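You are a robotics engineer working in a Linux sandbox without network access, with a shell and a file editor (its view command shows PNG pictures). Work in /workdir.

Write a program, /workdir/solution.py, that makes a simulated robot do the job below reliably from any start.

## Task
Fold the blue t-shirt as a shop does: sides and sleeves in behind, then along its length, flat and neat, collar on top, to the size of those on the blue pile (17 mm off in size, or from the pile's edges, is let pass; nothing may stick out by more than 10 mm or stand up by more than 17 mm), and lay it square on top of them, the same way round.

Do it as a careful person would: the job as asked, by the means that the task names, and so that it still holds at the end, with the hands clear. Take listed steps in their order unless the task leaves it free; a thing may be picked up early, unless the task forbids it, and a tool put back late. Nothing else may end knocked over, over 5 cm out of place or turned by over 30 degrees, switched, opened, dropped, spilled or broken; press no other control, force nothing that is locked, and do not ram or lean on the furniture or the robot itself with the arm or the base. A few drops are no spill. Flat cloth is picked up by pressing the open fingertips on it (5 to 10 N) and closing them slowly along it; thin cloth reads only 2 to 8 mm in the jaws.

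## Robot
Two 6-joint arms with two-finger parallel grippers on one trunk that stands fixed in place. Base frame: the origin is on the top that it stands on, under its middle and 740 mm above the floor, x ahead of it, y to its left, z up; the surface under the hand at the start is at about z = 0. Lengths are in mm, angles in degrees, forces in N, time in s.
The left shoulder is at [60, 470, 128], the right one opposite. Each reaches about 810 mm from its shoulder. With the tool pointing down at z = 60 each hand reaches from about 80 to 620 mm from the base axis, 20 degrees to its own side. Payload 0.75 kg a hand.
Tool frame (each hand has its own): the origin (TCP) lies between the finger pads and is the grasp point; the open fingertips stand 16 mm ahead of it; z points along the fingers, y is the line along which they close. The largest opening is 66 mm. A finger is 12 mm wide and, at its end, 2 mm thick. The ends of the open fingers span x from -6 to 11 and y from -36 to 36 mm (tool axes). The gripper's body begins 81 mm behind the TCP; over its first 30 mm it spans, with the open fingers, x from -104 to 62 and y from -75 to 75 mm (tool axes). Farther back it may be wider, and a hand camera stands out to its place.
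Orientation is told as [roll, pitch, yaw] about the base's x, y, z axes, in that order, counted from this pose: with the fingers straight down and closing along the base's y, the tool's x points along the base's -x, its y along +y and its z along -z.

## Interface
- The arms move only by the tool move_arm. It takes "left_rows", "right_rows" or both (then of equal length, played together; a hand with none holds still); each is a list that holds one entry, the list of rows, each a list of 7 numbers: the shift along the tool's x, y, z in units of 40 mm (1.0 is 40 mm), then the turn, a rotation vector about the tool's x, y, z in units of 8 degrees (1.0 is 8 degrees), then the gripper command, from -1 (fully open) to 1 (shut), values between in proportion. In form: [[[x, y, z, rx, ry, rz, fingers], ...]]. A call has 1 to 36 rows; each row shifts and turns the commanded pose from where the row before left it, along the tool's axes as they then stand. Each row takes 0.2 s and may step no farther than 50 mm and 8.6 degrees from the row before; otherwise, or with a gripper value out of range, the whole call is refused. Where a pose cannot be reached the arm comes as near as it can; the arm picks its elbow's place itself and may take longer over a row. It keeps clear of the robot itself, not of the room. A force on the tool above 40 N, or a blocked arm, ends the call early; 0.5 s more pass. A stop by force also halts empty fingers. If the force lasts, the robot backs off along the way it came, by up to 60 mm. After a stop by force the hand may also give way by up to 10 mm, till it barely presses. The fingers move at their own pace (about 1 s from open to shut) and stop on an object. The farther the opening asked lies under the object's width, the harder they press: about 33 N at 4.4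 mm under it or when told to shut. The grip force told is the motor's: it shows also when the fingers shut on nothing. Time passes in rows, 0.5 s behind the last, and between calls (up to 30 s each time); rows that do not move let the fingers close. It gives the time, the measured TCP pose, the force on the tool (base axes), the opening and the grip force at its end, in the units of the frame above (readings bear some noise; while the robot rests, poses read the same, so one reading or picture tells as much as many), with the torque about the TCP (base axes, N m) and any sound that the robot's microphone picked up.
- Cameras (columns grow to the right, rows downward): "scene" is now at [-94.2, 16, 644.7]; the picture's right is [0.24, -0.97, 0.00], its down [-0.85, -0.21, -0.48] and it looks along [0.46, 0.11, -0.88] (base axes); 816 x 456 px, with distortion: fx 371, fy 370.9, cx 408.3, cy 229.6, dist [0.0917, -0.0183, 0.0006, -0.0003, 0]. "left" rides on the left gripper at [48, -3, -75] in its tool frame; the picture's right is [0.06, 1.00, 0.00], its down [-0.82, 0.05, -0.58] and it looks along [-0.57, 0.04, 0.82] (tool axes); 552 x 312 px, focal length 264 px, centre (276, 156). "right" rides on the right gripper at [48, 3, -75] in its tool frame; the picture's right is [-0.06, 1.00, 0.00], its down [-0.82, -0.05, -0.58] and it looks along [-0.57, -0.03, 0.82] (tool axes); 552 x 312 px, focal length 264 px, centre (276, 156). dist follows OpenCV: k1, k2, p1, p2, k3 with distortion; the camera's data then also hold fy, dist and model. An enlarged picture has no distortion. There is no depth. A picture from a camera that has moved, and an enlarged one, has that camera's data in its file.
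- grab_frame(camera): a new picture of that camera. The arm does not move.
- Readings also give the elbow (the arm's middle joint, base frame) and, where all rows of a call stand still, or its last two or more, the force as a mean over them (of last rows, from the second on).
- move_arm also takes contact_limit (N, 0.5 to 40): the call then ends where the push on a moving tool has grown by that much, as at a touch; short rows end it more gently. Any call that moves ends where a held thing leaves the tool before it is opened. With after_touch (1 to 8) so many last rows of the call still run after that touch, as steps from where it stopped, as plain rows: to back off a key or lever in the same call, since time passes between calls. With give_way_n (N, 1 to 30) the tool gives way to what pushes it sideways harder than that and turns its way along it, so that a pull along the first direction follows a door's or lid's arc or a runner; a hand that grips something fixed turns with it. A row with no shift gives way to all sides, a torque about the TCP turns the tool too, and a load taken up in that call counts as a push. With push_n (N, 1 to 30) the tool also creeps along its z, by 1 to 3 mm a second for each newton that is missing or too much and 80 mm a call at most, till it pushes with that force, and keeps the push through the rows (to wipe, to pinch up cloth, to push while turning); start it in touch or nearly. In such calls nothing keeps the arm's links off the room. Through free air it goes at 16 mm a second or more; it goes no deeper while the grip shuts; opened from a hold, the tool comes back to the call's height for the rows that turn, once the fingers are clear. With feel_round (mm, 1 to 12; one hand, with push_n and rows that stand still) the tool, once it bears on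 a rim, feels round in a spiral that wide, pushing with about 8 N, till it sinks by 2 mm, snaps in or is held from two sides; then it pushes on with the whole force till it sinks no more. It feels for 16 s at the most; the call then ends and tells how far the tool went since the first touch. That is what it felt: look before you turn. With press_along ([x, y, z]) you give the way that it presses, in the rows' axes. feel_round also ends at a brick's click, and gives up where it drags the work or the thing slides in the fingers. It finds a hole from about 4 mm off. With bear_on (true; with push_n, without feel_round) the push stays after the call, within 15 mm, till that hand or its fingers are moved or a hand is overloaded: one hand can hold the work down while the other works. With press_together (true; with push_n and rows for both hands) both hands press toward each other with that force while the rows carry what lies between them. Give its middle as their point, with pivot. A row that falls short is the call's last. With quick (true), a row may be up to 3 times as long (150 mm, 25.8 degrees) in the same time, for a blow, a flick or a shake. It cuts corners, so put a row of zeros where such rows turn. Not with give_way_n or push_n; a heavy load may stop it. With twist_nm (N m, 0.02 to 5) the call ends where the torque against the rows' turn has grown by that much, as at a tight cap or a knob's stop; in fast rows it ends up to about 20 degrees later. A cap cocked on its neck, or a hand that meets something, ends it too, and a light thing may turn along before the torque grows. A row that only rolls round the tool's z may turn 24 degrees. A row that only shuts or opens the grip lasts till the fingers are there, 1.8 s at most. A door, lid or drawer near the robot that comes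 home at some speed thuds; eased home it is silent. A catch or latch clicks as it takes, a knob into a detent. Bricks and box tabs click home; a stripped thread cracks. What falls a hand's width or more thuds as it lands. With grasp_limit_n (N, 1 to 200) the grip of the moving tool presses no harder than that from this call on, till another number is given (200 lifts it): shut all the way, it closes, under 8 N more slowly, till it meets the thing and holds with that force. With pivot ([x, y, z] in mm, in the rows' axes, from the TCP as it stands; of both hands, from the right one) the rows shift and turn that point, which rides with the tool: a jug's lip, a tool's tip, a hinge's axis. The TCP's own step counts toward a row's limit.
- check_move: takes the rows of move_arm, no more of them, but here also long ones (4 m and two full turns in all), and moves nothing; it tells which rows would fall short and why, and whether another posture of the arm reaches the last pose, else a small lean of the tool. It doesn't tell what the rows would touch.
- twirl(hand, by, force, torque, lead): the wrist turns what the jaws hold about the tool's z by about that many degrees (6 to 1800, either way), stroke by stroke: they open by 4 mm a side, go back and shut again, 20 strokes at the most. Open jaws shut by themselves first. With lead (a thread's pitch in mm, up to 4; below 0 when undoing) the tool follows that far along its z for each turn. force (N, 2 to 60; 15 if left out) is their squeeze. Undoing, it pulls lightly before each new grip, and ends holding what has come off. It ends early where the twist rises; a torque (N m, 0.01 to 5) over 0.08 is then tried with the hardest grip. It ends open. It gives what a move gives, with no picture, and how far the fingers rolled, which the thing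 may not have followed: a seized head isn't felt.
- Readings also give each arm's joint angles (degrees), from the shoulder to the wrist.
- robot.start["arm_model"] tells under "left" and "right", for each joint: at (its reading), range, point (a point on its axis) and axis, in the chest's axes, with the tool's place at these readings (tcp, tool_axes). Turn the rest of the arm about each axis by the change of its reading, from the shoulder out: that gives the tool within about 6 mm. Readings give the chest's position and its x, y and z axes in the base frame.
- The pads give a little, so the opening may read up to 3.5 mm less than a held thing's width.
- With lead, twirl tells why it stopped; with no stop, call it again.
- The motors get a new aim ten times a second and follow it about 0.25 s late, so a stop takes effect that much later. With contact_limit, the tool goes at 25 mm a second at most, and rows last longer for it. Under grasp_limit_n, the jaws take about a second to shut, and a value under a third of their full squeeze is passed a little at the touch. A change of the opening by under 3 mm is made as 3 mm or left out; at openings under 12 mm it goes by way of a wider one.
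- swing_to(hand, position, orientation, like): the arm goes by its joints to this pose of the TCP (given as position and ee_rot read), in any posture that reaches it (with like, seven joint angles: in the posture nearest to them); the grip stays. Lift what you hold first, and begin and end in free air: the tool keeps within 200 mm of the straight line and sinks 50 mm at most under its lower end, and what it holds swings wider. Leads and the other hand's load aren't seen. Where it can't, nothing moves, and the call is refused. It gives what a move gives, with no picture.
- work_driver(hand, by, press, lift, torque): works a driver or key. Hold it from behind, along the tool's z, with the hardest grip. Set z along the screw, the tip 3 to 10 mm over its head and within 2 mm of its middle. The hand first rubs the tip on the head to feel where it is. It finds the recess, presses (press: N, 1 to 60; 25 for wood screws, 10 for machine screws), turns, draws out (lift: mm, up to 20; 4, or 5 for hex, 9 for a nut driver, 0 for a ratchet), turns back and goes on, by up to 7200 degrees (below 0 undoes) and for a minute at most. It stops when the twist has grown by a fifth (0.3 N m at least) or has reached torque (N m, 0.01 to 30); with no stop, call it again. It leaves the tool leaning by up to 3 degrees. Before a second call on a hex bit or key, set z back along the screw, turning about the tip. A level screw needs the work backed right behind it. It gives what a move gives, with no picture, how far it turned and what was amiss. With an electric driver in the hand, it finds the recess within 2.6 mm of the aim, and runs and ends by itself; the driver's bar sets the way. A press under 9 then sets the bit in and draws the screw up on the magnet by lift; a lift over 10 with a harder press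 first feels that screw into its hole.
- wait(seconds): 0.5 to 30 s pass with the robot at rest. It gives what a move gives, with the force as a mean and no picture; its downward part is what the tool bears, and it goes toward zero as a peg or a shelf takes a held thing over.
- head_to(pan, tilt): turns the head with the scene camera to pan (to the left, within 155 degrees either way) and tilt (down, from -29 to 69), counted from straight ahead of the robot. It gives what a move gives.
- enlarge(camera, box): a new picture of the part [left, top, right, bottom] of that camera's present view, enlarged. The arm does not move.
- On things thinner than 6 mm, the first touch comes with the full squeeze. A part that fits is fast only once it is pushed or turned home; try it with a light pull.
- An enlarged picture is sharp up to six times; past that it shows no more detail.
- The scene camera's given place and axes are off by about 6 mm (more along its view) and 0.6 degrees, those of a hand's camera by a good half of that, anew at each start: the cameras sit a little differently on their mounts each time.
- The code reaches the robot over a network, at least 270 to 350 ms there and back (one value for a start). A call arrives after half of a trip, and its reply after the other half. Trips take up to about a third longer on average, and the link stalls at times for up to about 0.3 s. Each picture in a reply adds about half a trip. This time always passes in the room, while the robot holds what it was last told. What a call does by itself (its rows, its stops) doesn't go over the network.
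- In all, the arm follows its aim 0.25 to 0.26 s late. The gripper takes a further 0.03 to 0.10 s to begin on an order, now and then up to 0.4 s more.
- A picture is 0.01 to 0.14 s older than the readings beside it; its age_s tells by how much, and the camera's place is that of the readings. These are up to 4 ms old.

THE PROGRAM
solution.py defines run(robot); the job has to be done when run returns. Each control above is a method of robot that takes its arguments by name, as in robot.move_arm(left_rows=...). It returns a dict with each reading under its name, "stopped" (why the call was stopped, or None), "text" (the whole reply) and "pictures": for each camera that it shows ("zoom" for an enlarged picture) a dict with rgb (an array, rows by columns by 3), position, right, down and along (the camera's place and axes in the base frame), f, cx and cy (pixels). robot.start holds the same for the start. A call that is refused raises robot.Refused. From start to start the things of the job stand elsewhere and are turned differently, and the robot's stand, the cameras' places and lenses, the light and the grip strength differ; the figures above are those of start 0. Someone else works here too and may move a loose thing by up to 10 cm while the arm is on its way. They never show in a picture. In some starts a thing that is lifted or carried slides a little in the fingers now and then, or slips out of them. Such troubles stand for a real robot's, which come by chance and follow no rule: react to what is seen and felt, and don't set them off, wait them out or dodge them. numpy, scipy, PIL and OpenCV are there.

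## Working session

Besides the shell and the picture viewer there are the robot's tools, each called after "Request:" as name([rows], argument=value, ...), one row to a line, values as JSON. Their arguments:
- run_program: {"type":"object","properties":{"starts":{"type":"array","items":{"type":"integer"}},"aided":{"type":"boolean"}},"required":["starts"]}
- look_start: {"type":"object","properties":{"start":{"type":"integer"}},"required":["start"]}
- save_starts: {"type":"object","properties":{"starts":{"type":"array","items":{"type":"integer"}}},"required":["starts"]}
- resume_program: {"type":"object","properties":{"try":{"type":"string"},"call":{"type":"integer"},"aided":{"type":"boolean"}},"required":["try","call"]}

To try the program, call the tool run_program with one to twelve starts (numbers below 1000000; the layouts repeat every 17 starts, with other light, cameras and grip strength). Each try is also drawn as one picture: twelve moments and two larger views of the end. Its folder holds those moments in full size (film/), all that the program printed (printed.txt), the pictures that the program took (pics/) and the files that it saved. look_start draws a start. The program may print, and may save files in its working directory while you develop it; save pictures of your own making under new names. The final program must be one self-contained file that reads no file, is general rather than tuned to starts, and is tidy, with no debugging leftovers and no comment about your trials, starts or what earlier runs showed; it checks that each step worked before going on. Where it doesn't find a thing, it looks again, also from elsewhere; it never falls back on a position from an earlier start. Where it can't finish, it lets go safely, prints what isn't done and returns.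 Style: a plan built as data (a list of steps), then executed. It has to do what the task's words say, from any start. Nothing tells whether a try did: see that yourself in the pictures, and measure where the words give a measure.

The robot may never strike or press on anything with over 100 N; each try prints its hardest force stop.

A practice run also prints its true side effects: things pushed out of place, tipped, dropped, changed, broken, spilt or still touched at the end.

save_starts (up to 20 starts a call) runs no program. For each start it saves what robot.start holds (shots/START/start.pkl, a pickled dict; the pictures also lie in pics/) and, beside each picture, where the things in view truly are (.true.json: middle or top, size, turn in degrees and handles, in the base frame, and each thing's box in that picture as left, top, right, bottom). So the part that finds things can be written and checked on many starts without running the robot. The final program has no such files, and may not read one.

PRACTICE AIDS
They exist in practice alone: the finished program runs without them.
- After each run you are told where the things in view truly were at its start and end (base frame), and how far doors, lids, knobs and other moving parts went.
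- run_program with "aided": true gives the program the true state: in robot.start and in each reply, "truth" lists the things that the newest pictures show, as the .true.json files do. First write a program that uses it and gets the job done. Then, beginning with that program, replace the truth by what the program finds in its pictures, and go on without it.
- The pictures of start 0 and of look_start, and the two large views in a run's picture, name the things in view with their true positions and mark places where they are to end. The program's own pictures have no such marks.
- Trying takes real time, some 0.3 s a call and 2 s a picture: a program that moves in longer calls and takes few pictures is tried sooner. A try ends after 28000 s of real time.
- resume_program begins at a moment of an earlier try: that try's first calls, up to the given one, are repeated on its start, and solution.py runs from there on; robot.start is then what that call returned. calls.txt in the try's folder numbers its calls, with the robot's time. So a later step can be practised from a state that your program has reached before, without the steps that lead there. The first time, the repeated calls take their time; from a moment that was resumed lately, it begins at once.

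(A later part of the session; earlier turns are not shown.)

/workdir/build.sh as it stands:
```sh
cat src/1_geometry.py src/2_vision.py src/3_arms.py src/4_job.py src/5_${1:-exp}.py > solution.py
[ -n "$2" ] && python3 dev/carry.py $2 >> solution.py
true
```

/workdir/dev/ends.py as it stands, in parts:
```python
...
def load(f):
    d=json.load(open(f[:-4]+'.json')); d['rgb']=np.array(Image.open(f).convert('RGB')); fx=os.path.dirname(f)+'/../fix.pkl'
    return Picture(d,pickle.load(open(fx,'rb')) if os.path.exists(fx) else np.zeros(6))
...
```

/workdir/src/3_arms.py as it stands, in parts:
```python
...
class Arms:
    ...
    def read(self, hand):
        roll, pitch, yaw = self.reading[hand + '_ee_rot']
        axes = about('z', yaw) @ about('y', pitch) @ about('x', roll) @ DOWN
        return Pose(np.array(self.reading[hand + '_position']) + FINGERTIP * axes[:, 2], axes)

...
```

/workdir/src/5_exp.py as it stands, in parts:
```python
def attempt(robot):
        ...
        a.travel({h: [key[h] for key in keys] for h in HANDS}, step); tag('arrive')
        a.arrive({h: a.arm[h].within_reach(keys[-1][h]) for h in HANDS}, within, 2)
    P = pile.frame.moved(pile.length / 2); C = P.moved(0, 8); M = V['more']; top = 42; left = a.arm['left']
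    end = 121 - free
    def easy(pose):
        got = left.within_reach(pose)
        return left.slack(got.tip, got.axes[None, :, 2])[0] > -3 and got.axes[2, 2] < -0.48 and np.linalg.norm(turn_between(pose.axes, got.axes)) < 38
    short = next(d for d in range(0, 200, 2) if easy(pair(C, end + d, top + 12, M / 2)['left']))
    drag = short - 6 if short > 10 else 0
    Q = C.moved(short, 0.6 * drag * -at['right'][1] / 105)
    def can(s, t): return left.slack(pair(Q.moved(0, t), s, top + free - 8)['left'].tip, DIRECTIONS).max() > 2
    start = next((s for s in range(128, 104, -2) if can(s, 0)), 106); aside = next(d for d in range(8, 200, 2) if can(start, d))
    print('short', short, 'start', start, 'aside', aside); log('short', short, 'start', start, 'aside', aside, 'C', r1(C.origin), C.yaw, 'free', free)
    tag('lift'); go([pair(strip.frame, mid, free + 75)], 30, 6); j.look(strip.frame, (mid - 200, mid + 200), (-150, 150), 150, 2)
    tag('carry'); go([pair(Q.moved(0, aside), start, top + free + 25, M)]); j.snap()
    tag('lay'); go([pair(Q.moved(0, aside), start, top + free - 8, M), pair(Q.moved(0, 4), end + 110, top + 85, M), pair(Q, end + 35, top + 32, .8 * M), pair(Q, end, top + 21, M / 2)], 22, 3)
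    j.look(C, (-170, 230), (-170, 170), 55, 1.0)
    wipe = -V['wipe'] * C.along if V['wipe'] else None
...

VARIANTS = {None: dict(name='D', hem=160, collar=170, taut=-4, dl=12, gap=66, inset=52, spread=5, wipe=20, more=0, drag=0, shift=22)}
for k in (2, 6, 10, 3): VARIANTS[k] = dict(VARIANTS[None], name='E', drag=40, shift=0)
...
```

View /tmp/t.png

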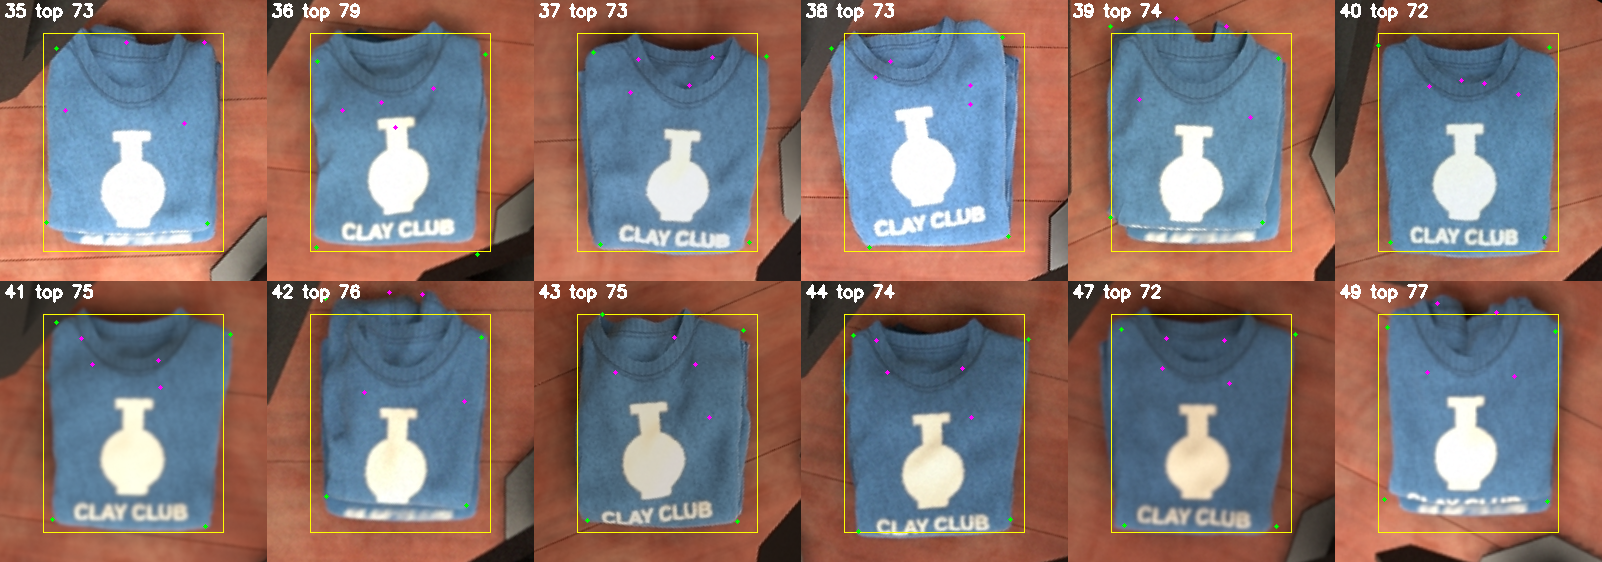

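```bash
cd /workdir && python3 - <<'E'
import pickle,glob
for s in (36,40,47):
    raw=pickle.load(open(f'runs/018_start{s}/raw.pkl','rb'))
    T=[r[3]['truth'] for r in raw if len(r[3].get('truth',[]))>2][-1]
    for t in T:
        if 'shirt' in t['name'] or 'folded' in t['name']: print(t)
    print()
E
ls runs/018_start36 runs/018_start36/pics | head -70; cat runs/018_start36/printed.txt; cat runs/018_start36/calls.txt | tail -5; cat dev/ends.py
```

```text
{'name': 'blue t-shirt', 'centre': [163.0, -243.0, 55.0], 'corners': [[256.0, -143.0, 49.0], [62.0, -166.0, 53.0], [76.0, -334.0, 46.0], [285.0, -317.0, 46.0]], 'top_z': 79.0, 'own_corners': [[222.0, -215.0, 49.0], [243.0, -267.0, 48.0], [208.0, -175.0, 58.0], [197.0, -233.0, 55.0]], 'lies_open': 0.27, 'neck': [274.0, -218.0, 43.0]}
{'name': 'folded blue t-shirt', 'centre': [182.0, -240.0, 31.0], 'size': [189.0, 229.0, 21.0], 'yaw': -83.0, 'tilt': 0, 'foot_top_z': [21.0, 42.0]}
{'name': 'folded blue t-shirt', 'centre': [196.0, -242.0, 10.0], 'size': [189.0, 229.0, 21.0], 'yaw': -86.0, 'tilt': 0, 'foot_top_z': [-2.0, 22.0]}

{'name': 'blue t-shirt', 'centre': [210.0, -206.0, 54.0], 'corners': [[136.0, -103.0, 57.0], [97.0, -260.0, 46.0], [287.0, -320.0, 50.0], [339.0, -148.0, 53.0]], 'top_z': 72.0, 'own_corners': [[279.0, -222.0, 47.0], [269.0, -244.0, 50.0], [282.0, -188.0, 62.0], [248.0, -275.0, 58.0]], 'lies_open': 0.27, 'neck': [320.0, -227.0, 43.0]}
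{'name': 'folded blue t-shirt', 'centre': [214.0, -211.0, 31.0], 'size': [189.0, 229.0, 21.0], 'yaw': -106.0, 'tilt': 0, 'foot_top_z': [21.0, 42.0]}
{'name': 'folded blue t-shirt', 'centre': [221.0, -222.0, 10.0], 'size': [189.0, 229.0, 21.0], 'yaw': -108.0, 'tilt': 0, 'foot_top_z': [-2.0, 22.0]}

{'name': 'blue t-shirt', 'centre': [155.0, -218.0, 52.0], 'corners': [[228.0, -107.0, 67.0], [34.0, -174.0, 59.0], [82.0, -326.0, 54.0], [280.0, -283.0, 49.0]], 'top_z': 72.0, 'own_corners': [[234.0, -155.0, 52.0], [251.0, -214.0, 51.0], [203.0, -161.0, 64.0], [210.0, -233.0, 50.0]], 'lies_open': 0.28, 'neck': [259.0, -185.0, 43.0]}
{'name': 'folded blue t-shirt', 'centre': [160.0, -218.0, 31.0], 'size': [189.0, 229.0, 21.0], 'yaw': -72.0, 'tilt': 0, 'foot_top_z': [21.0, 42.0]}
{'name': 'folded blue t-shirt', 'centre': [173.0, -218.0, 10.0], 'size': [189.0, 229.0, 21.0], 'yaw': -75.0, 'tilt': 0, 'foot_top_z': [-2.0, 22.0]}

runs/018_start36:
calls.txt
film
film.png
fix.pkl
log.txt
over.pkl
pics
printed.txt
raw.pkl
solution.py

runs/018_start36/pics:
000_left.json
000_left.png
000_right.json
000_right.png
000_scene.json
000_scene.png
003_scene.json
003_scene.png
004_zoom.json
004_zoom.png
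006_left.json
006_left.png
009_left.json
009_left.png
011_left.json
011_left.png
014_left.json
014_left.png
016_left.json
016_left.png
019_left.json
019_left.png
021_left.json
021_left.png
024_left.json
024_left.png
028_right.json
028_right.png
030_right.json
030_right.png
033_right.json
033_right.png
035_right.json
035_right.png
038_right.json
038_right.png
040_right.json
040_right.png
043_right.json
043_right.png
045_right.json
045_right.png
048_zoom.json
048_zoom.png
049_zoom.json
049_zoom.png
063_left.json
063_left.png
064_right.json
064_right.png
076_zoom.json
076_zoom.png
081_zoom.json
081_zoom.png
090_left.json
090_left.png
091_right.json
2 E w l3.0/20 r3.4/20 e+7-4 strip: o=[148.1, 88.1] yaw=0.5 L=446 w0=168 w1=167 out=2 skew=-16
w l7.2/23 r8.0/19 short 0 start 128 aside 8
top 82.0 79.0
92 188.5 s move_arm
93 188.8 s grab_frame
94 193.6 s move_arm
95 194.0 s enlarge
96 194.5 s grab_frame
"""ends.py run idx starts... : top views in the pile's frame; idx = index of zoom picture"""
import sys,glob,json,pickle,numpy as np,cv2,importlib.util,os
from PIL import Image
exec(open('/workdir/src/1_geometry.py').read()); exec(open('/workdir/src/2_vision.py').read())
PILE=[(136,-213,18),(253,-287,-2),(182,-240,7),(108,-236,-4),(192,-231,1),(168,-257,-24),(214,-211,-16),(250,-201,8),(169,-247,-2),(201,-236,-23),(212,-159,14),(134,-231,-8),(263,-305,-24),(160,-218,18),(89,-184,-2),(246,-283,27),(72,-223,18)]
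def load(f):
    d=json.load(open(f[:-4]+'.json')); d['rgb']=np.array(Image.open(f).convert('RGB')); fx=os.path.dirname(f)+'/../fix.pkl'
    return Picture(d,pickle.load(open(fx,'rb')) if os.path.exists(fx) else np.zeros(6))
if __name__=='__main__':
    run,idx=sys.argv[1:3]; ims=[]; cols=int(os.environ.get('COLS',6)); c=float(os.environ.get('CELL',1.05)); far=int(os.environ.get('FAR',230))
    for s in sys.argv[3:]:
        fs=sorted(glob.glob(f'/workdir/runs/{run}_start{s}/pics/*_zoom.png')); P=PILE[int(s.rstrip('t'))%17]; Z=float(os.environ.get('Z',50))
        if s.endswith('t'): P=(190,83,0); Z=13; fs=sorted(glob.glob(f'/workdir/runs/{run}_start{s[:-1]}/pics/*_zoom.png'))
        for i in idx.split(','):
            if not -len(fs)<=int(i)<len(fs): continue
            v=TopView(load(fs[int(i)]),Frame(P[:2],P[2]),(-140,far),(-140,140),Z,c); im=v.rgb.copy()
            px=lambda s_,t_:(int((t_+140)/c),int((s_+140)/c))
            cv2.rectangle(im,px(-114.5,-94.5),px(114.5,94.5),(255,255,0),1); im=im[::-1,::-1].copy()
            cv2.putText(im,f'{s}:{i}',(4,16),0,.55,(255,255,255),2); ims.append(im)
    while len(ims)%cols: ims.append(ims[0]*0)
    Image.fromarray(np.vstack([np.hstack(ims[i:i+cols]) for i in range(0,len(ims),cols)])).save('/tmp/t.png')
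```

```bash
cd /workdir && for s in 35 36 37 38 39 40 41 42 43 44 47 49; do tr '\n' ' ' < runs/018_start$s/printed.txt; echo; done; python3 dev/stage.py 018 open 36 37 38 40 41 43 44 47
```

```text
1 D w l5.0/3 r4.7/6 e+2+3 strip: o=[126.5, 88.7] yaw=0.9 L=443 w0=157 w1=178 out=4 skew=-3 w l8.5/9 r9.1/22 short 0 start 120 aside 8 top 84.0 73.0 
2 E w l3.0/20 r3.4/20 e+7-4 strip: o=[148.1, 88.1] yaw=0.5 L=446 w0=168 w1=167 out=2 skew=-16 w l7.2/23 r8.0/19 short 0 start 128 aside 8 top 82.0 79.0 
3 E w l3.4/21 r3.4/21 e+4-9 strip: o=[149.7, 89.4] yaw=-0.0 L=442 w0=165 w1=163 out=2 skew=-6 w l6.8/25 r6.5/21 short 56 start 128 aside 8 top 81.0 73.0 
4 F w l3.2/21 r3.5/21 e-0-16 e-5-16 strip: o=[177.0, 77.1] yaw=-1.9 L=438 w0=155 w1=161 out=4 skew=-17 w l6.2/21 r5.7/20 short 0 start 128 aside 8 top 80.0 73.0 
5 D w l3.0/29 r3.1/27 e+12+3 e-4-2 strip: o=[126.9, 103.2] yaw=0.1 L=445 w0=154 w1=170 out=2 skew=-4 w l6.1/23 r6.8/25 short 0 start 128 aside 8 top 80.0 74.0 
6 E w l3.1/26 r3.4/26 e+7-11 strip: o=[149.3, 90.0] yaw=-0.5 L=436 w0=166 w1=165 out=3 skew=-13 w l6.5/25 r7.3/23 short 0 start 128 aside 8 top 81.0 72.0 
7 F w l3.1/20 r3.4/21 e-4-22 e+0-18 strip: o=[177.2, 67.2] yaw=-0.4 L=441 w0=163 w1=156 out=2 skew=-22 w l7.0/21 r6.2/21 short 0 start 128 aside 8 top 83.0 75.0 
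8 D w l3.2/21 r3.5/20 e+13+14 e-12-1 strip: o=[124.4, 106.3] yaw=1.9 L=449 w0=145 w1=167 out=9 skew=-9 w l7.0/20 r7.8/22 short 0 start 128 aside 8 top 84.0 76.0 
9 F w l4.4/5 r3.9/7 e+3-12 e+2-11 strip: o=[182.9, 87.9] yaw=-3.0 L=447 w0=159 w1=168 out=3 skew=-14 w l8.1/12 r7.4/14 short 0 start 128 aside 8 top 89.0 75.0 
10 E w l3.4/20 r3.4/20 e+2-14 e-1-11 strip: o=[150.2, 82.9] yaw=-2.1 L=442 w0=160 w1=166 out=2 skew=-17 w l6.7/25 r6.4/26 short 0 start 128 aside 8 top 80.0 74.0 
13 F w l4.9/5 r4.6/6 e+4-7 strip: o=[180.0, 92.5] yaw=-0.8 L=440 w0=162 w1=167 out=1 skew=-8 w l8.4/11 r7.8/10 short 40 start 128 aside 8 top 76.0 72.0 
15 D w l3.1/21 r3.4/21 e+12+2 e+5-9 strip: o=[130.8, 111.1] yaw=-2.9 L=437 w0=163 w1=175 out=3 skew=-3 w l6.5/27 r6.2/19 short 0 start 128 aside 8 top 94.0 77.0 
```

View /tmp/t.png

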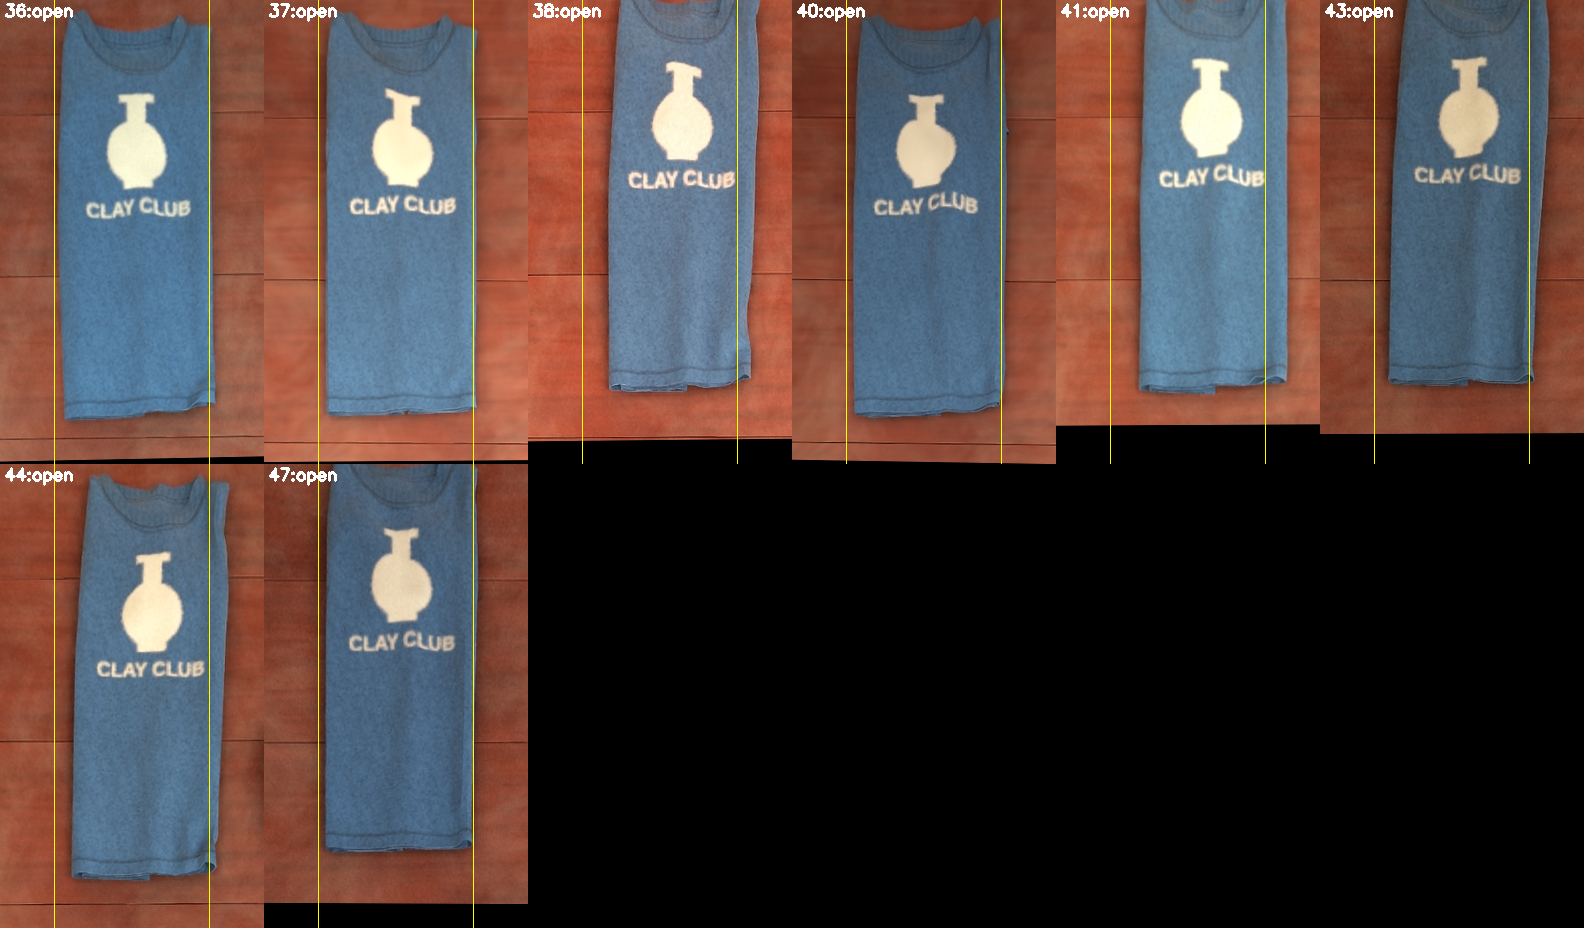

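```bash
cd /workdir && cp src/5_exp.py dev/exp18.py && python3 - <<'E'
s=open('src/5_exp.py').read()
s=s[:s.index("VARIANTS = {")]+"""VARIANTS = {None: dict(name='G', hem=168, collar=182, taut=-4, dl=32, gap=66, inset=52, spread=5, wipe=20, more=0, drag=55, shift=0)}
for k in (1, 4, 7, 12, 14, 0): VARIANTS[k] = dict(VARIANTS[None], name='H', inset=40)
"""
s=s.replace("    drag = short - 6 if short > 10 else 0\n","    short = short if short > 16 else 0; drag = max(short - 6, 0)\n")
open('src/5_exp.py','w').write(s)
E
sh build.sh && timeout 500 python3 dev/dry.py 11 12 14 16 2>&1 | tail -20
```

```text
===== 11
11 G w l3.5/0 r3.5/0 e+6-8 strip: o=[167.2, 101.6] yaw=0.7 L=443 w0=176 w1=177 out=1 skew=-0
w l6/0 r6/0 short 20 start 128 aside 8
top None None
===== 12
12 H w l3.5/0 r3.5/0 e+6-8 strip: o=[168.4, 101.1] yaw=0.8 L=443 w0=177 w1=177 out=1 skew=0
w l6/0 r6/0 short 0 start 106 aside 68
top None None
===== 14
14 H w l3.5/0 r3.5/0 e+6-8 strip: o=[166.0, 101.5] yaw=0.8 L=444 w0=176 w1=177 out=1 skew=-1
w l6/0 r6/0 short 50 start 128 aside 8
top None None
===== 16
16 G w l3.5/0 r3.5/0 e+6-9 strip: o=[171.5, 101.3] yaw=0.7 L=442 w0=176 w1=176 out=1 skew=-0
w l6/0 r6/0 short 128 start 128 aside 8
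top None None
```

Request:
run_program(starts=[45,46,48,50,51,52,53,55,56,58,59,66], aided=true)

```text
start 45: the program ran to its end; ended at 206 s after 108 calls; force stops 0; side effects: none; picture: runs/019_start45/film.png
truly, at the start (base frame, mm): blue t-shirt middle [288.0, 166.0, 2.0], its own corners (two of the hem, then the upper outer ends) [[18.0, 258.0, 2.0], [115.0, -61.0, 2.0], [471.0, -42.0, 3.0], [324.0, 441.0, 3.0]], the middle of its top edge [482.0, 225.0, 2.0], 100% lying open; folded blue t-shirt middle [134.0, -231.0, 31.0], turned -98.0 degrees; folded blue t-shirt middle [143.0, -246.0, 10.0], turned -101.0 degrees
truly, at the end (base frame, mm): blue t-shirt middle [125.0, -223.0, 52.0], its own corners (two of the hem, then the upper outer ends) [[228.0, -207.0, 46.0], [212.0, -271.0, 52.0], [192.0, -210.0, 56.0], [163.0, -268.0, 51.0]], the middle of its top edge [236.0, -227.0, 43.0], 27% lying open; folded blue t-shirt middle [134.0, -231.0, 31.0], turned -98.0 degrees; folded blue t-shirt middle [143.0, -246.0, 10.0], turned -101.0 degrees
11 G w l3.1/27 r3.1/28 e+14-6 e+5-12 strip: o=[168.7, 117.2] yaw=-3.7 L=440 w0=167 w1=176 out=1 skew=-8
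w l6.2/25 r7.0/23 short 34 start 128 aside 8
top 82.0 69.0

start 46: the program ran to its end; ended at 192 s after 98 calls; force stops 0; side effects: none; picture: runs/019_start46/film.png
truly, at the start (base frame, mm): blue t-shirt middle [271.0, 131.0, 2.0], its own corners (two of the hem, then the upper outer ends) [[1.0, 222.0, 2.0], [99.0, -96.0, 2.0], [455.0, -77.0, 3.0], [305.0, 405.0, 2.0]], the middle of its top edge [465.0, 190.0, 2.0], 100% lying open; folded blue t-shirt middle [263.0, -305.0, 31.0], turned -114.0 degrees; folded blue t-shirt middle [268.0, -311.0, 10.0], turned -117.0 degrees
truly, at the end (base frame, mm): blue t-shirt middle [257.0, -287.0, 55.0], its own corners (two of the hem, then the upper outer ends) [[358.0, -285.0, 45.0], [317.0, -323.0, 47.0], [329.0, -294.0, 58.0], [310.0, -303.0, 48.0]], the middle of its top edge [359.0, -327.0, 43.0], 28% lying open; folded blue t-shirt middle [263.0, -305.0, 31.0], turned -114.0 degrees; folded blue t-shirt middle [268.0, -311.0, 10.0], turned -117.0 degrees
12 H w l3.0/20 r3.4/21 e+3-18 e+2-20 strip: o=[167.5, 92.7] yaw=-3.8 L=443 w0=162 w1=173 out=5 skew=-14
w l6.5/22 r7.2/22 short 0 start 106 aside 74
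top 86.0 81.0

start 48: the program ran to its end; ended at 209 s after 102 calls; force stops 0; side effects: none; picture: runs/019_start48/film.png
truly, at the start (base frame, mm): blue t-shirt middle [276.0, 171.0, 2.0], its own corners (two of the hem, then the upper outer ends) [[-4.0, 226.0, 2.0], [134.0, -77.0, 2.0], [485.0, -11.0, 3.0], [275.0, 448.0, 3.0]], the middle of its top edge [460.0, 255.0, 2.0], 100% lying open
truly, at the end (base frame, mm): blue t-shirt middle [85.0, -184.0, 53.0], its own corners (two of the hem, then the upper outer ends) [[183.0, -146.0, 51.0], [173.0, -222.0, 50.0], [150.0, -152.0, 58.0], [136.0, -188.0, 48.0]], the middle of its top edge [193.0, -184.0, 43.0], 28% lying open; folded blue t-shirt middle [89.0, -184.0, 31.0], turned -92.0 degrees; folded blue t-shirt middle [100.0, -194.0, 10.0], turned -94.0 degrees
14 H w l3.2/21 r3.4/21 e+1-3 strip: o=[161.9, 93.2] yaw=0.5 L=445 w0=165 w1=182 out=2 skew=-12
w l6.7/19 r7.2/20 short 46 start 128 aside 8
top 77.0 70.0

start 50: the program ran to its end; ended at 214 s after 109 calls; force stops 5, the hardest at 52 N; side effects: none; picture: runs/019_start50/film.png
truly, at the start (base frame, mm): blue t-shirt middle [248.0, 188.0, 2.0], its own corners (two of the hem, then the upper outer ends) [[-29.0, 258.0, 2.0], [94.0, -52.0, 2.0], [447.0, -4.0, 3.0], [261.0, 465.0, 3.0]], the middle of its top edge [436.0, 263.0, 2.0], 100% lying open; folded blue t-shirt middle [72.0, -223.0, 31.0], turned -72.0 degrees; folded blue t-shirt middle [85.0, -224.0, 10.0], turned -74.0 degrees
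truly, at the end (base frame, mm): blue t-shirt middle [57.0, -223.0, 53.0], its own corners (two of the hem, then the upper outer ends) [[143.0, -165.0, 50.0], [153.0, -198.0, 49.0], [102.0, -183.0, 56.0], [113.0, -240.0, 51.0]], the middle of its top edge [161.0, -193.0, 49.0], 26% lying open; folded blue t-shirt middle [76.0, -228.0, 10.0], turned -74.0 degrees; folded blue t-shirt middle [48.0, -235.0, 31.0], turned -71.0 degrees
16 G w l3.1/27 r3.3/26 e+15+19 e-66-68 strip: o=[166.7, 140.9] yaw=0.5 L=446 w0=155 w1=151 out=3 skew=-3
w l6.2/24 r7.7/23 short 128 start 128 aside 8
top 85.0 78.0

start 51: the program ran to its end; ended at 196 s after 100 calls; force stops 0; side effects: none; picture: runs/019_start51/film.png
truly, at the start (base frame, mm): blue t-shirt middle [290.0, 169.0, 2.0], its own corners (two of the hem, then the upper outer ends) [[40.0, 306.0, 2.0], [80.0, -24.0, 2.0], [434.0, -68.0, 3.0], [374.0, 433.0, 3.0]], the middle of its top edge [491.0, 193.0, 2.0], 100% lying open; folded blue t-shirt middle [136.0, -213.0, 31.0], turned -72.0 degrees; folded blue t-shirt middle [150.0, -214.0, 10.0], turned -74.0 degrees
truly, at the end (base frame, mm): blue t-shirt middle [138.0, -217.0, 52.0], its own corners (two of the hem, then the upper outer ends) [[220.0, -175.0, 52.0], [232.0, -226.0, 52.0], [206.0, -176.0, 55.0], [202.0, -213.0, 48.0]], the middle of its top edge [243.0, -192.0, 40.0], 28% lying open; folded blue t-shirt middle [130.0, -216.0, 31.0], turned -70.0 degrees; folded blue t-shirt middle [144.0, -217.0, 10.0], turned -73.0 degrees
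0 H w l4.8/5 r5.0/5 e-4+4 strip: o=[163.5, 93.3] yaw=1.6 L=441 w0=158 w1=186 out=2 skew=-7
w l7.9/13 r7.7/10 short 58 start 128 aside 8
top 78.0 71.0

start 52: the program ran to its end; ended at 202 s after 101 calls; force stops 0; side effects: none; picture: runs/019_start52/film.png
truly, at the start (base frame, mm): blue t-shirt middle [291.0, 87.0, 2.0], its own corners (two of the hem, then the upper outer ends) [[37.0, 216.0, 2.0], [87.0, -113.0, 2.0], [443.0, -145.0, 3.0], [366.0, 354.0, 3.0]], the middle of its top edge [492.0, 118.0, 2.0], 100% lying open; folded blue t-shirt middle [253.0, -287.0, 31.0], turned -92.0 degrees; folded blue t-shirt middle [263.0, -297.0, 10.0], turned -94.0 degrees
truly, at the end (base frame, mm): blue t-shirt middle [240.0, -281.0, 53.0], its own corners (two of the hem, then the upper outer ends) [[342.0, -259.0, 47.0], [301.0, -324.0, 49.0], [312.0, -266.0, 58.0], [284.0, -306.0, 53.0]], the middle of its top edge [349.0, -277.0, 43.0], 29% lying open; folded blue t-shirt middle [253.0, -287.0, 31.0], turned -92.0 degrees; folded blue t-shirt middle [263.0, -297.0, 10.0], turned -94.0 degrees
1 H w l3.2/20 r3.6/21 e+5-12 e+5-15 strip: o=[174.4, 100.4] yaw=-4.0 L=443 w0=165 w1=180 out=2 skew=-6
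w l6.7/24 r6.5/27 short 0 start 128 aside 8
top 78.0 70.0

start 53: the program ran to its end; ended at 205 s after 102 calls; force stops 0; side effects: none; picture: runs/019_start53/film.png
truly, at the start (base frame, mm): blue t-shirt middle [279.0, 216.0, 2.0], its own corners (two of the hem, then the upper outer ends) [[16.0, 328.0, 2.0], [90.0, 3.0, 2.0], [446.0, -5.0, 3.0], [335.0, 488.0, 3.0]], the middle of its top edge [477.0, 261.0, 2.0], 100% lying open; folded blue t-shirt middle [182.0, -240.0, 31.0], turned -83.0 degrees; folded blue t-shirt middle [196.0, -242.0, 10.0], turned -86.0 degrees
truly, at the end (base frame, mm): blue t-shirt middle [177.0, -244.0, 53.0], its own corners (two of the hem, then the upper outer ends) [[251.0, -199.0, 48.0], [259.0, -294.0, 44.0], [230.0, -199.0, 60.0], [240.0, -225.0, 48.0]], the middle of its top edge [293.0, -237.0, 43.0], 30% lying open; folded blue t-shirt middle [182.0, -240.0, 31.0], turned -83.0 degrees; folded blue t-shirt middle [196.0, -242.0, 10.0], turned -86.0 degrees
2 G w l3.5/21 r3.2/20 e+11+6 e+0+2 strip: o=[166.5, 106.7] yaw=0.1 L=440 w0=173 w1=195 out=5 skew=-9
w l5.7/22 r5.9/21 short 0 start 128 aside 8
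top 80.0 73.0

start 55: the program ran to its end; ended at 210 s after 102 calls; force stops 0; side effects: none; picture: runs/019_start55/film.png
truly, at the start (base frame, mm): blue t-shirt middle [276.0, 220.0, 2.0], its own corners (two of the hem, then the upper outer ends) [[2.0, 301.0, 2.0], [112.0, -14.0, 2.0], [467.0, 20.0, 3.0], [301.0, 496.0, 3.0]], the middle of its top edge [467.0, 287.0, 2.0], 100% lying open; folded blue t-shirt middle [192.0, -231.0, 31.0], turned -89.0 degrees; folded blue t-shirt middle [203.0, -239.0, 10.0], turned -92.0 degrees
truly, at the end (base frame, mm): blue t-shirt middle [183.0, -233.0, 53.0], its own corners (two of the hem, then the upper outer ends) [[290.0, -165.0, 47.0], [259.0, -285.0, 43.0], [251.0, -209.0, 62.0], [213.0, -216.0, 55.0]], the middle of its top edge [289.0, -225.0, 43.0], 29% lying open; folded blue t-shirt middle [192.0, -231.0, 31.0], turned -89.0 degrees; folded blue t-shirt middle [203.0, -239.0, 10.0], turned -92.0 degrees
4 H w l3.1/30 r3.1/28 e+4-15 e+5-19 strip: o=[161.1, 88.7] yaw=-2.9 L=444 w0=182 w1=168 out=2 skew=-23
w l5.2/26 r6.3/24 short 0 start 128 aside 8
top 78.0 74.0

start 56: the program ran to its end; ended at 215 s after 105 calls; force stops 0; side effects: none; picture: runs/019_start56/film.png
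truly, at the start (base frame, mm): blue t-shirt middle [277.0, 122.0, 2.0], its own corners (two of the hem, then the upper outer ends) [[9.0, 220.0, 2.0], [98.0, -101.0, 2.0], [455.0, -91.0, 3.0], [320.0, 395.0, 3.0]], the middle of its top edge [472.0, 176.0, 2.0], 100% lying open; folded blue t-shirt middle [168.0, -257.0, 31.0], turned -114.0 degrees; folded blue t-shirt middle [173.0, -264.0, 10.0], turned -117.0 degrees
truly, at the end (base frame, mm): blue t-shirt middle [167.0, -247.0, 53.0], its own corners (two of the hem, then the upper outer ends) [[271.0, -256.0, 47.0], [186.0, -321.0, 47.0], [250.0, -265.0, 50.0], [220.0, -294.0, 45.0]], the middle of its top edge [283.0, -273.0, 43.0], 29% lying open; folded blue t-shirt middle [168.0, -257.0, 31.0], turned -114.0 degrees; folded blue t-shirt middle [173.0, -264.0, 10.0], turned -117.0 degrees
5 G w l3.1/27 r3.2/31 e+5-15 e+3-15 strip: o=[169.6, 99.8] yaw=-4.2 L=439 w0=162 w1=179 out=3 skew=-11
w l6.8/24 r5.4/27 short 0 start 128 aside 8
top 80.0 75.0

start 58: the program ran to its end; ended at 200 s after 101 calls; force stops 0; side effects: none; picture: runs/019_start58/film.png
truly, at the start (base frame, mm): blue t-shirt middle [289.0, 208.0, 2.0], its own corners (two of the hem, then the upper outer ends) [[24.0, 313.0, 2.0], [105.0, -10.0, 2.0], [462.0, -9.0, 3.0], [339.0, 480.0, 3.0]], the middle of its top edge [486.0, 257.0, 2.0], 100% lying open; folded blue t-shirt middle [250.0, -201.0, 31.0], turned -82.0 degrees; folded blue t-shirt middle [264.0, -202.0, 10.0], turned -85.0 degrees
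truly, at the end (base frame, mm): blue t-shirt middle [241.0, -199.0, 54.0], its own corners (two of the hem, then the upper outer ends) [[314.0, -142.0, 44.0], [311.0, -245.0, 48.0], [296.0, -148.0, 63.0], [305.0, -208.0, 46.0]], the middle of its top edge [351.0, -183.0, 43.0], 29% lying open; folded blue t-shirt middle [250.0, -201.0, 31.0], turned -82.0 degrees; folded blue t-shirt middle [264.0, -202.0, 10.0], turned -85.0 degrees
7 H w l3.5/22 r3.6/22 e+23-1 e+6-12 strip: o=[174.6, 128.2] yaw=-4.5 L=441 w0=168 w1=180 out=3 skew=-6
w l7.8/11 r7.8/10 short 0 start 128 aside 8
top 80.0 74.0

start 59: the program ran to its end; ended at 211 s after 100 calls; force stops 0; side effects: none; picture: runs/019_start59/film.png
truly, at the start (base frame, mm): blue t-shirt middle [306.0, 121.0, 2.0], its own corners (two of the hem, then the upper outer ends) [[73.0, 286.0, 2.0], [76.0, -47.0, 2.0], [423.0, -130.0, 3.0], [419.0, 374.0, 3.0]], the middle of its top edge [509.0, 123.0, 2.0], 100% lying open; folded blue t-shirt middle [169.0, -247.0, 31.0], turned -92.0 degrees; folded blue t-shirt middle [180.0, -257.0, 10.0], turned -94.0 degrees
truly, at the end (base frame, mm): blue t-shirt middle [157.0, -249.0, 52.0], its own corners (two of the hem, then the upper outer ends) [[253.0, -220.0, 47.0], [227.0, -315.0, 44.0], [227.0, -223.0, 53.0], [210.0, -267.0, 47.0]], the middle of its top edge [272.0, -258.0, 43.0], 30% lying open; folded blue t-shirt middle [169.0, -247.0, 31.0], turned -92.0 degrees; folded blue t-shirt middle [180.0, -257.0, 10.0], turned -94.0 degrees
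8 G w l3.6/21 r3.6/21 e+15-2 e+6-6 strip: o=[171.2, 118.4] yaw=-2.8 L=441 w0=165 w1=188 out=4 skew=-4
w l6.5/28 r6.5/26 short 0 start 128 aside 8
top 81.0 70.0

start 66: the program ran to its end; ended at 198 s after 96 calls; force stops 0; side effects: none; picture: runs/019_start66/film.png
truly, at the start (base frame, mm): blue t-shirt middle [276.0, 142.0, 2.0], its own corners (two of the hem, then the upper outer ends) [[15.0, 257.0, 2.0], [84.0, -69.0, 2.0], [441.0, -81.0, 3.0], [336.0, 413.0, 3.0]], the middle of its top edge [474.0, 184.0, 2.0], 100% lying open; folded blue t-shirt middle [246.0, -283.0, 31.0], turned -63.0 degrees; folded blue t-shirt middle [258.0, -289.0, 10.0], turned -66.0 degrees
truly, at the end (base frame, mm): blue t-shirt middle [232.0, -284.0, 53.0], its own corners (two of the hem, then the upper outer ends) [[287.0, -235.0, 59.0], [330.0, -295.0, 50.0], [262.0, -226.0, 65.0], [282.0, -275.0, 51.0]], the middle of its top edge [330.0, -238.0, 43.0], 29% lying open; folded blue t-shirt middle [245.0, -283.0, 31.0], turned -63.0 degrees; folded blue t-shirt middle [258.0, -289.0, 10.0], turned -66.0 degrees
15 G w l3.5/22 r5.0/6 e+5+0 strip: o=[167.3, 94.7] yaw=0.5 L=441 w0=169 w1=192 out=3 skew=5
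w l8.5/13 r7.7/12 short 0 start 128 aside 8
top 77.0 71.0
```

```bash
cd /workdir && python3 dev/over.py 019 45 46 48 50 51 52 53 55 56 58 59 66; python3 dev/sides.py 019 45 46 48 50 51 52 53 55 56 58 59 66; grep -n -B3 -A3 STOP runs/019_start50/log.txt | cut -c1-220 | head -70
```

```text
 45 w 167 172 173 barrel L +1 R +1 | hang hemL +28 hemR  +0 slvR +10 slvL +11 neck +22 | end  +37  +13  +26   -2 neck +10 | fold 162 flare L+30 R +7
 46 w 165 168 168 barrel L +1 R +0 | hang hemL +23 hemR +19 slvR +19 slvL  +3 neck  -1 | end  +57  -19  +18  +47 neck  -1 | fold 160 flare L+33 R +3
 48 w 162 175 173 barrel L +5 R +3 | hang hemL  +6 hemR +29 slvR +34 slvL +10 neck -13 | end  +27  +21  +23  +31 neck  -8 | fold 170 flare L +1 R+18
 50 w 149 156 142 barrel L +4 R +6 | hang hemL +25 hemR -29 slvR -12 slvL +32 neck +17 | end  +44  -10  -16  +37 neck +31 | fold 154 flare L+35 R-12
 51 w 159 173 178 barrel L +5 R -0 | hang hemL +13 hemR  +7 slvR +32 slvL +34 neck +12 | end   +3  +33  +53  +20 neck -21 | fold 158 flare L -5 R+47
 52 w 165 173 170 barrel L +2 R +4 | hang hemL +25 hemR +29 slvR +43 slvL  +8 neck  +9 | end  +13  +33  +46   +4 neck  +3 | fold 174 flare L+12 R+25
 53 w 164 191 181 barrel L+13 R +6 | hang hemL +29 hemR +23 slvR +23 slvL +44 neck  -5 | end  +22  +42  +21  +49 neck  -5 | fold 188 flare L -9 R+16
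 55 w 176 177 167 barrel L +2 R +3 | hang hemL +15 hemR +22 slvR +29 slvL +30 neck  -7 | end  +30  +32  +32  +40 neck -11 | fold 181 flare L +5 R+25
 56 w 163 171 174 barrel L +1 R +2 | hang hemL +50 hemR +30 slvR +26 slvL +23 neck +20 | end  +32  +47  +34  +23 neck +13 | fold 166 flare L+26 R+10
 58 w 167 176 172 barrel L +6 R +1 | hang hemL +23 hemR +33 slvR +23 slvL +20 neck  -2 | end  +35  +44  +22  +24 neck  -3 | fold 161 flare L+25 R+21
 59 w 163 181 172 barrel L+10 R +3 | hang hemL +32 hemR +29 slvR +27 slvL +37 neck  -1 | end  +24  +57  +40  +35 neck -13 | fold 172 flare L +3 R+28
 66 w 171 185 184 barrel L +4 R +3 | hang hemL  +6 hemR +26 slvR +15 slvL +10 neck  +8 | end  +18  +39  +16  +21 neck  +6 | fold 182 flare L +3 R +6
avg w 164 175 171 barrel L +4 R +3 | hang hemL +23 hemR +18 slvR +22 slvL +22 neck  +5 | end  +28  +28  +26  +27 neck  +0 | fold 169 flare L+13 R+16
73-lay1 n=12 t=92.5 real=594
74-   l aim=[560.0, 227.0, 179.0] lag=[-13.0, -23.3, 32.2] F=[-22.0, 3.4, 8.3] w=2.9 gf=27.1 r=[-9.7, -7.5, -1.9] q=[27, 38, 0, 34, 6, 98, 26]
75-   r aim=[183.5, 179.0, 163.0] lag=[-3.7, -0.5, 15.0] F=[-7.8, -15.7, -2.4] w=3.1 gf=24.9 r=[-36.4, -39.1, -179.1] q=[66, 51, 0, 33, 47, 75, -106]
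76:arrive n=3 t=94.2 real=623 STOP stopped in row 3 (left hand): the force on the tool passed its limit at 40 N (the readings are from after the stop); the commanded pose is now the measured one
77-   l aim=[560.0, 227.0, 179.0] lag=[-12.3, -20.7, 27.3] F=[8.6, -4.2, 5.5] w=2.9 gf=27.3 r=[-7.9, -7.5, -1.0] q=[28, 38, 0, 34, 4, 98, 27]
78-   r aim=[183.5, 179.0, 163.0] lag=[1.7, 1.0, -1.8] F=[-0.4, -0.4, -0.8] w=3.1 gf=25.2 r=[-35.2, -38.2, 179.2] q=[66, 52, 0, 34, 46, 73, -106]
79-arrive n=3 t=95.7 real=651
80-   l aim=[560.0, 227.0, 179.0] lag=[-13.1, -21.7, 26.1] F=[-28.5, 6.9, 6.0] w=2.9 gf=27.7 r=[-8.2, -7.2, -1.3] q=[28, 38, 0, 34, 4, 98, 27]
81:lay2 n=11 t=97.2 real=675 STOP stopped in row 3 (left hand): the force on the tool passed its limit at 52 N (the readings are from after the stop); the commanded pose is now the measured one
82-   l aim=[560.0, 24.0, 12.0] lag=[-9.1, 166.2, 190.7] F=[6.9, -4.1, 1.9] w=2.9 gf=27.2 r=[-10.3, -8.1, 3.6] q=[29, 38, 0, 34, 4, 95, 32]
83-   r aim=[183.5, 24.0, 12.0] lag=[0.4, 140.0, 122.9] F=[-3.7, -10.5, -2.1] w=3.1 gf=24.5 r=[-31.0, -38.4, 179.3] q=[65, 51, 0, 40, 46, 75, -110]
84-arrive n=17 t=101.4 real=772
--
91-back n=11 t=106.0 real=893
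92-   l aim=[560.0, 226.5, 175.0] lag=[-25.4, -47.2, -16.1] F=[12.0, -19.0, 3.2] w=2.9 gf=26.7 r=[-7.8, -3.2, -7.7] q=[30, 40, 0, 38, 6, 95, 23]
93-   r aim=[183.5, 207.8, 159.0] lag=[0.1, -3.6, -25.0] F=[-1.6, -4.0, -3.5] w=2.9 gf=24.9 r=[-36.2, -34.9, 175.5] q=[68, 54, 0, 34, 42, 66, -104]
94:arrive n=4 t=107.9 real=925 STOP stopped in row 4 (left hand): the arm was blocked (hand on something outside); the commanded pose is now the measured one
95-   l aim=[560.0, 226.5, 175.0] lag=[-25.1, -32.9, -3.0] F=[-18.8, 9.4, -7.2] w=2.9 gf=27.0 r=[-6.4, -2.9, -5.4] q=[29, 40, 0, 37, 5, 98, 24]
96-   r aim=[183.5, 207.8, 159.0] lag=[3.1, -1.3, -8.6] F=[-7.1, -16.5, -2.0] w=2.9 gf=24.6 r=[-38.9, -34.6, 176.5] q=[68, 53, 0, 34, 43, 65, -105]
97-arrive n=3 t=109.3 real=948
98-   l aim=[560.0, 226.5, 175.0] lag=[-23.7, -38.5, -3.4] F=[-12.8, -4.0, 2.1] w=2.9 gf=26.8 r=[-7.3, -3.2, -3.5] q=[29, 40, 0, 36, 5, 98, 26]
99-   r aim=[183.5, 207.8, 159.0] lag=[4.2, -1.1, -10.1] F=[0.5, 0.5, -1.4] w=2.9 gf=24.5 r=[-38.8, -34.5, 176.1] q=[68, 53, 0, 35, 43, 64, -105]
100:lay2 n=9 t=110.8 real=967 STOP stopped in row 4 (left hand): the force on the tool passed its limit at 48 N (the readings are from after the stop); the commanded pose is now the measured one
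101-   l aim=[560.0, 59.4, 12.0] lag=[-17.0, 113.9, 155.6] F=[-7.8, 4.0, -4.9] w=2.9 gf=27.2 r=[-8.7, -5.2, 1.9] q=[30, 41, 0, 36, 5, 94, 32]
102-   r aim=[183.5, 56.8, 12.0] lag=[-0.9, 128.5, 121.1] F=[-4.1, -9.6, -2.6] w=2.9 gf=25.1 r=[-33.9, -35.3, 178.6] q=[67, 53, 0, 36, 44, 70, -108]
103:arrive n=13 t=112.3 real=991 STOP stopped in row 4 (left hand): the force on the tool passed its limit at 40 N (the readings are from after the stop); the commanded pose is now the measured one
104-   l aim=[560.0, 59.4, 12.0] lag=[-17.9, 95.6, 138.3] F=[20.7, -12.6, 6.3] w=2.9 gf=26.1 r=[-9.0, -4.6, 2.2] q=[32, 43, 0, 35, 5, 93, 34]
105-   r aim=[183.5, 56.8, 12.0] lag=[-0.3, 112.8, 112.8] F=[-5.5, -11.2, -1.0] w=2.9 gf=24.4 r=[-30.9, -35.8, 180.0] q=[66, 53, 0, 37, 44, 75, -110]
106:arrive n=12 t=114.4 real=1016 STOP stopped in row 7 (left hand): the force on the tool passed its limit at 40 N (the readings are from after the stop); the commanded pose is now the measured one
107-   l aim=[560.0, 59.4, 12.0] lag=[-12.8, 61.3, 96.4] F=[-3.6, 2.9, -4.3] w=2.9 gf=27.1 r=[-8.4, -6.5, 2.8] q=[35, 49, 0, 33, 3, 88, 38]
108-   r aim=[183.5, 56.8, 12.0] lag=[-0.8, 74.7, 75.5] F=[-1.3, -4.5, -2.8] w=2.9 gf=24.5 r=[-21.3, -38.1, -178.4] q=[64, 55, 0, 38, 43, 84, -113]
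109-edge {'left': 206.81508448398316, 'right': 205.3671289482839} {'left': np.float64(108.72071949957143), 'right': np.float64(119.47982753076676)} {'left': np.float64(-67.90563501558827), 'right': np.float64(-66.1126985
--
129-press n=4 t=132.0 real=1117
130-   l aim=[381.2, 167.5, 22.1] lag=[1.4, -3.4, -13.2] F=[-0.3, 0.7, 9.9] w=65.6 gf=0.1 r=[-0.4, -47.6, -86.5] q=[25, 20, 0, 120, 75, 42, -122]
131-   r aim=[379.3, 117.6, 20.5] lag=[1.8, 4.1, -6.2] F=[-1.4, -2.1, 10.1] w=65.6 gf=0.1 r=[-5.6, -38.1, 98.7] q=[55, 51, 0, 58, 32, 42, -60]
132:close n=5 t=135.6 real=1205 STOP stopped in row 4 (left hand): the held thing left the tool; the commanded pose is now the measured one
133-   l aim=[381.2, 167.5, 22.1] lag=[3.0, -4.6, -12.2] F=[1.0, 0.3, 2.0] w=10.6 gf=4.0 r=[0.5, -47.8, -87.1] q=[25, 20, 0, 120, 76, 42, -123]
134-   r aim=[379.3, 117.6, 20.5] lag=[8.2, 4.0, -5.5] F=[4.8, 4.9, 2.4] w=11.9 gf=4.1 r=[-5.9, -39.0, 98.1] q=[55, 51, 0, 58, 32, 42, -60]
135-   !! stopped in row 4 (left hand): the held thing left the tool; the commanded pose is now the measured one
```

View /tmp/t.png

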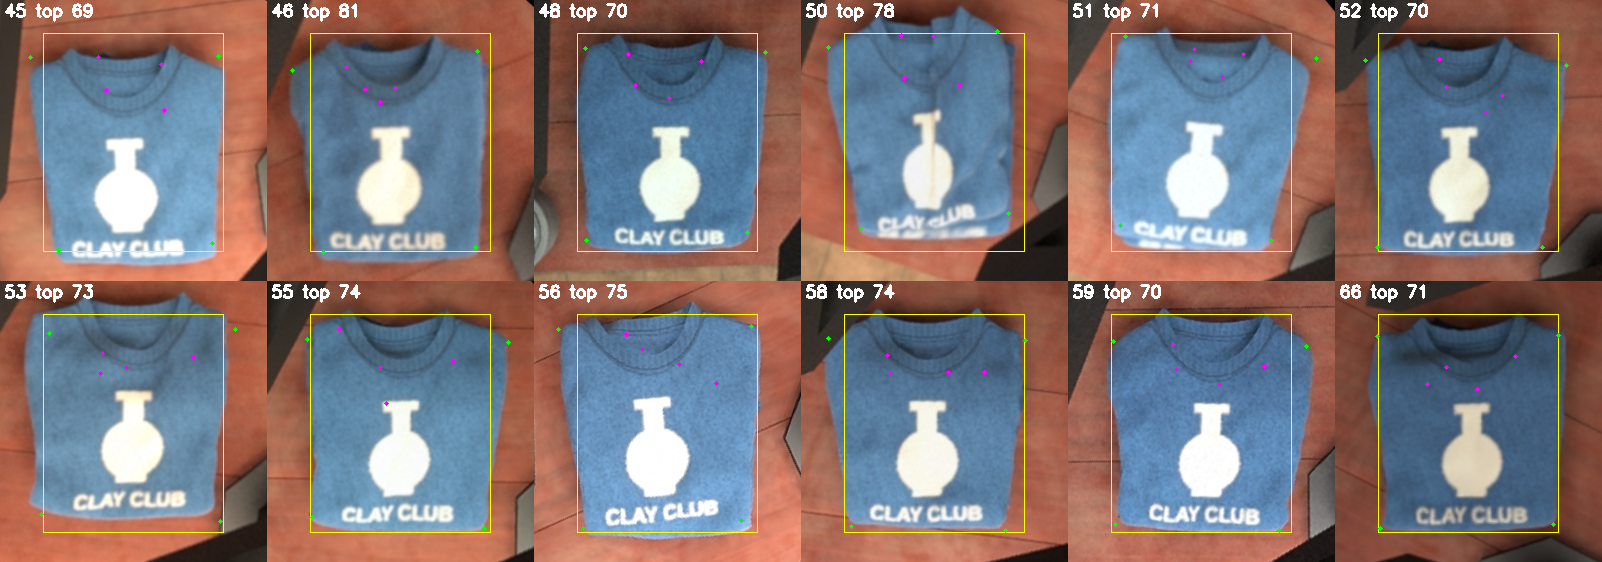

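```bash
cd /workdir && grep -h '^pile' runs/019*/log.txt | cut -c1-150; python3 - <<'E'
from PIL import Image
import glob,numpy as np
ims=[Image.open(sorted(glob.glob(f'runs/019_start{s}/pics/*_scene.png'))[1]).convert('RGB') for s in (50,45)]
l=Image.open('runs/019_start50/film.png'); print(l.size)
W=Image.new('RGB',(1632,456)); W.paste(ims[0],(0,0)); W.paste(ims[1],(816,0)); W.save('/tmp/t.png')
E
ls runs/019_start50/film; python3 -c "
import json
for t in json.load(open('/workdir/shots/16/pics/000_scene.true.json')): print(t)
" | cut -c1-300
```

```text
pile [124.7, -235.2, 0.0] -7.605336631719723 220.1115216915677 179.2610790810331 [54.0, 2.5]
pile [255.2, -309.8, 0.0] -23.745947700134536 228.17546225538794 178.3946958659065 [65.2, 2.9]
pile [85.0, -184.8, 0.0] -0.5378151798664419 220.18941797347267 178.34351066135983 [53.8, 2.4]
pile [75.0, -225.7, 0.0] 18.91075552007638 222.25700723025048 180.6124297246459 [54.1, 1.5]
pile [126.6, -214.2, 0.0] 18.59219317911669 219.9027527638658 178.82599816278076 [53.6, 1.4]
pile [251.8, -289.1, 0.0] -1.7587377902756316 222.38904716155935 177.90936342101745 [59.3, 1.4]
pile [190.5, -241.8, 0.0] 7.700649236812694 219.41865779497957 179.75378064235196 [53.8, 1.7]
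pile [198.8, -232.3, 0.0] 1.5705495718389102 218.74354875860152 177.61717647907886 [53.6, 2.0]
pile [164.7, -260.1, 0.0] -23.51893120789481 220.8370701416847 177.46027495601192 [57.0, 2.3]
pile [249.4, -203.5, 0.0] 8.473047320735418 220.5583056303019 177.88465717765683 [55.9, 1.8]
pile [171.1, -252.7, 0.0] -1.9168422637142726 220.31014993389707 177.40008968369986 [55.7, 2.1]
pile [255.6, -284.2, 0.0] 26.28415747400578 220.74157891979414 185.12143938848857 [55.4, -0.8]
(1280, 1000)
00_0s.png
01_17s.png
02_34s.png
03_46s.png
04_65s.png
05_88s.png
06_108s.png
07_130s.png
08_148s.png
09_165s.png
10_201s.png
11_214s.png
time_s
things
```

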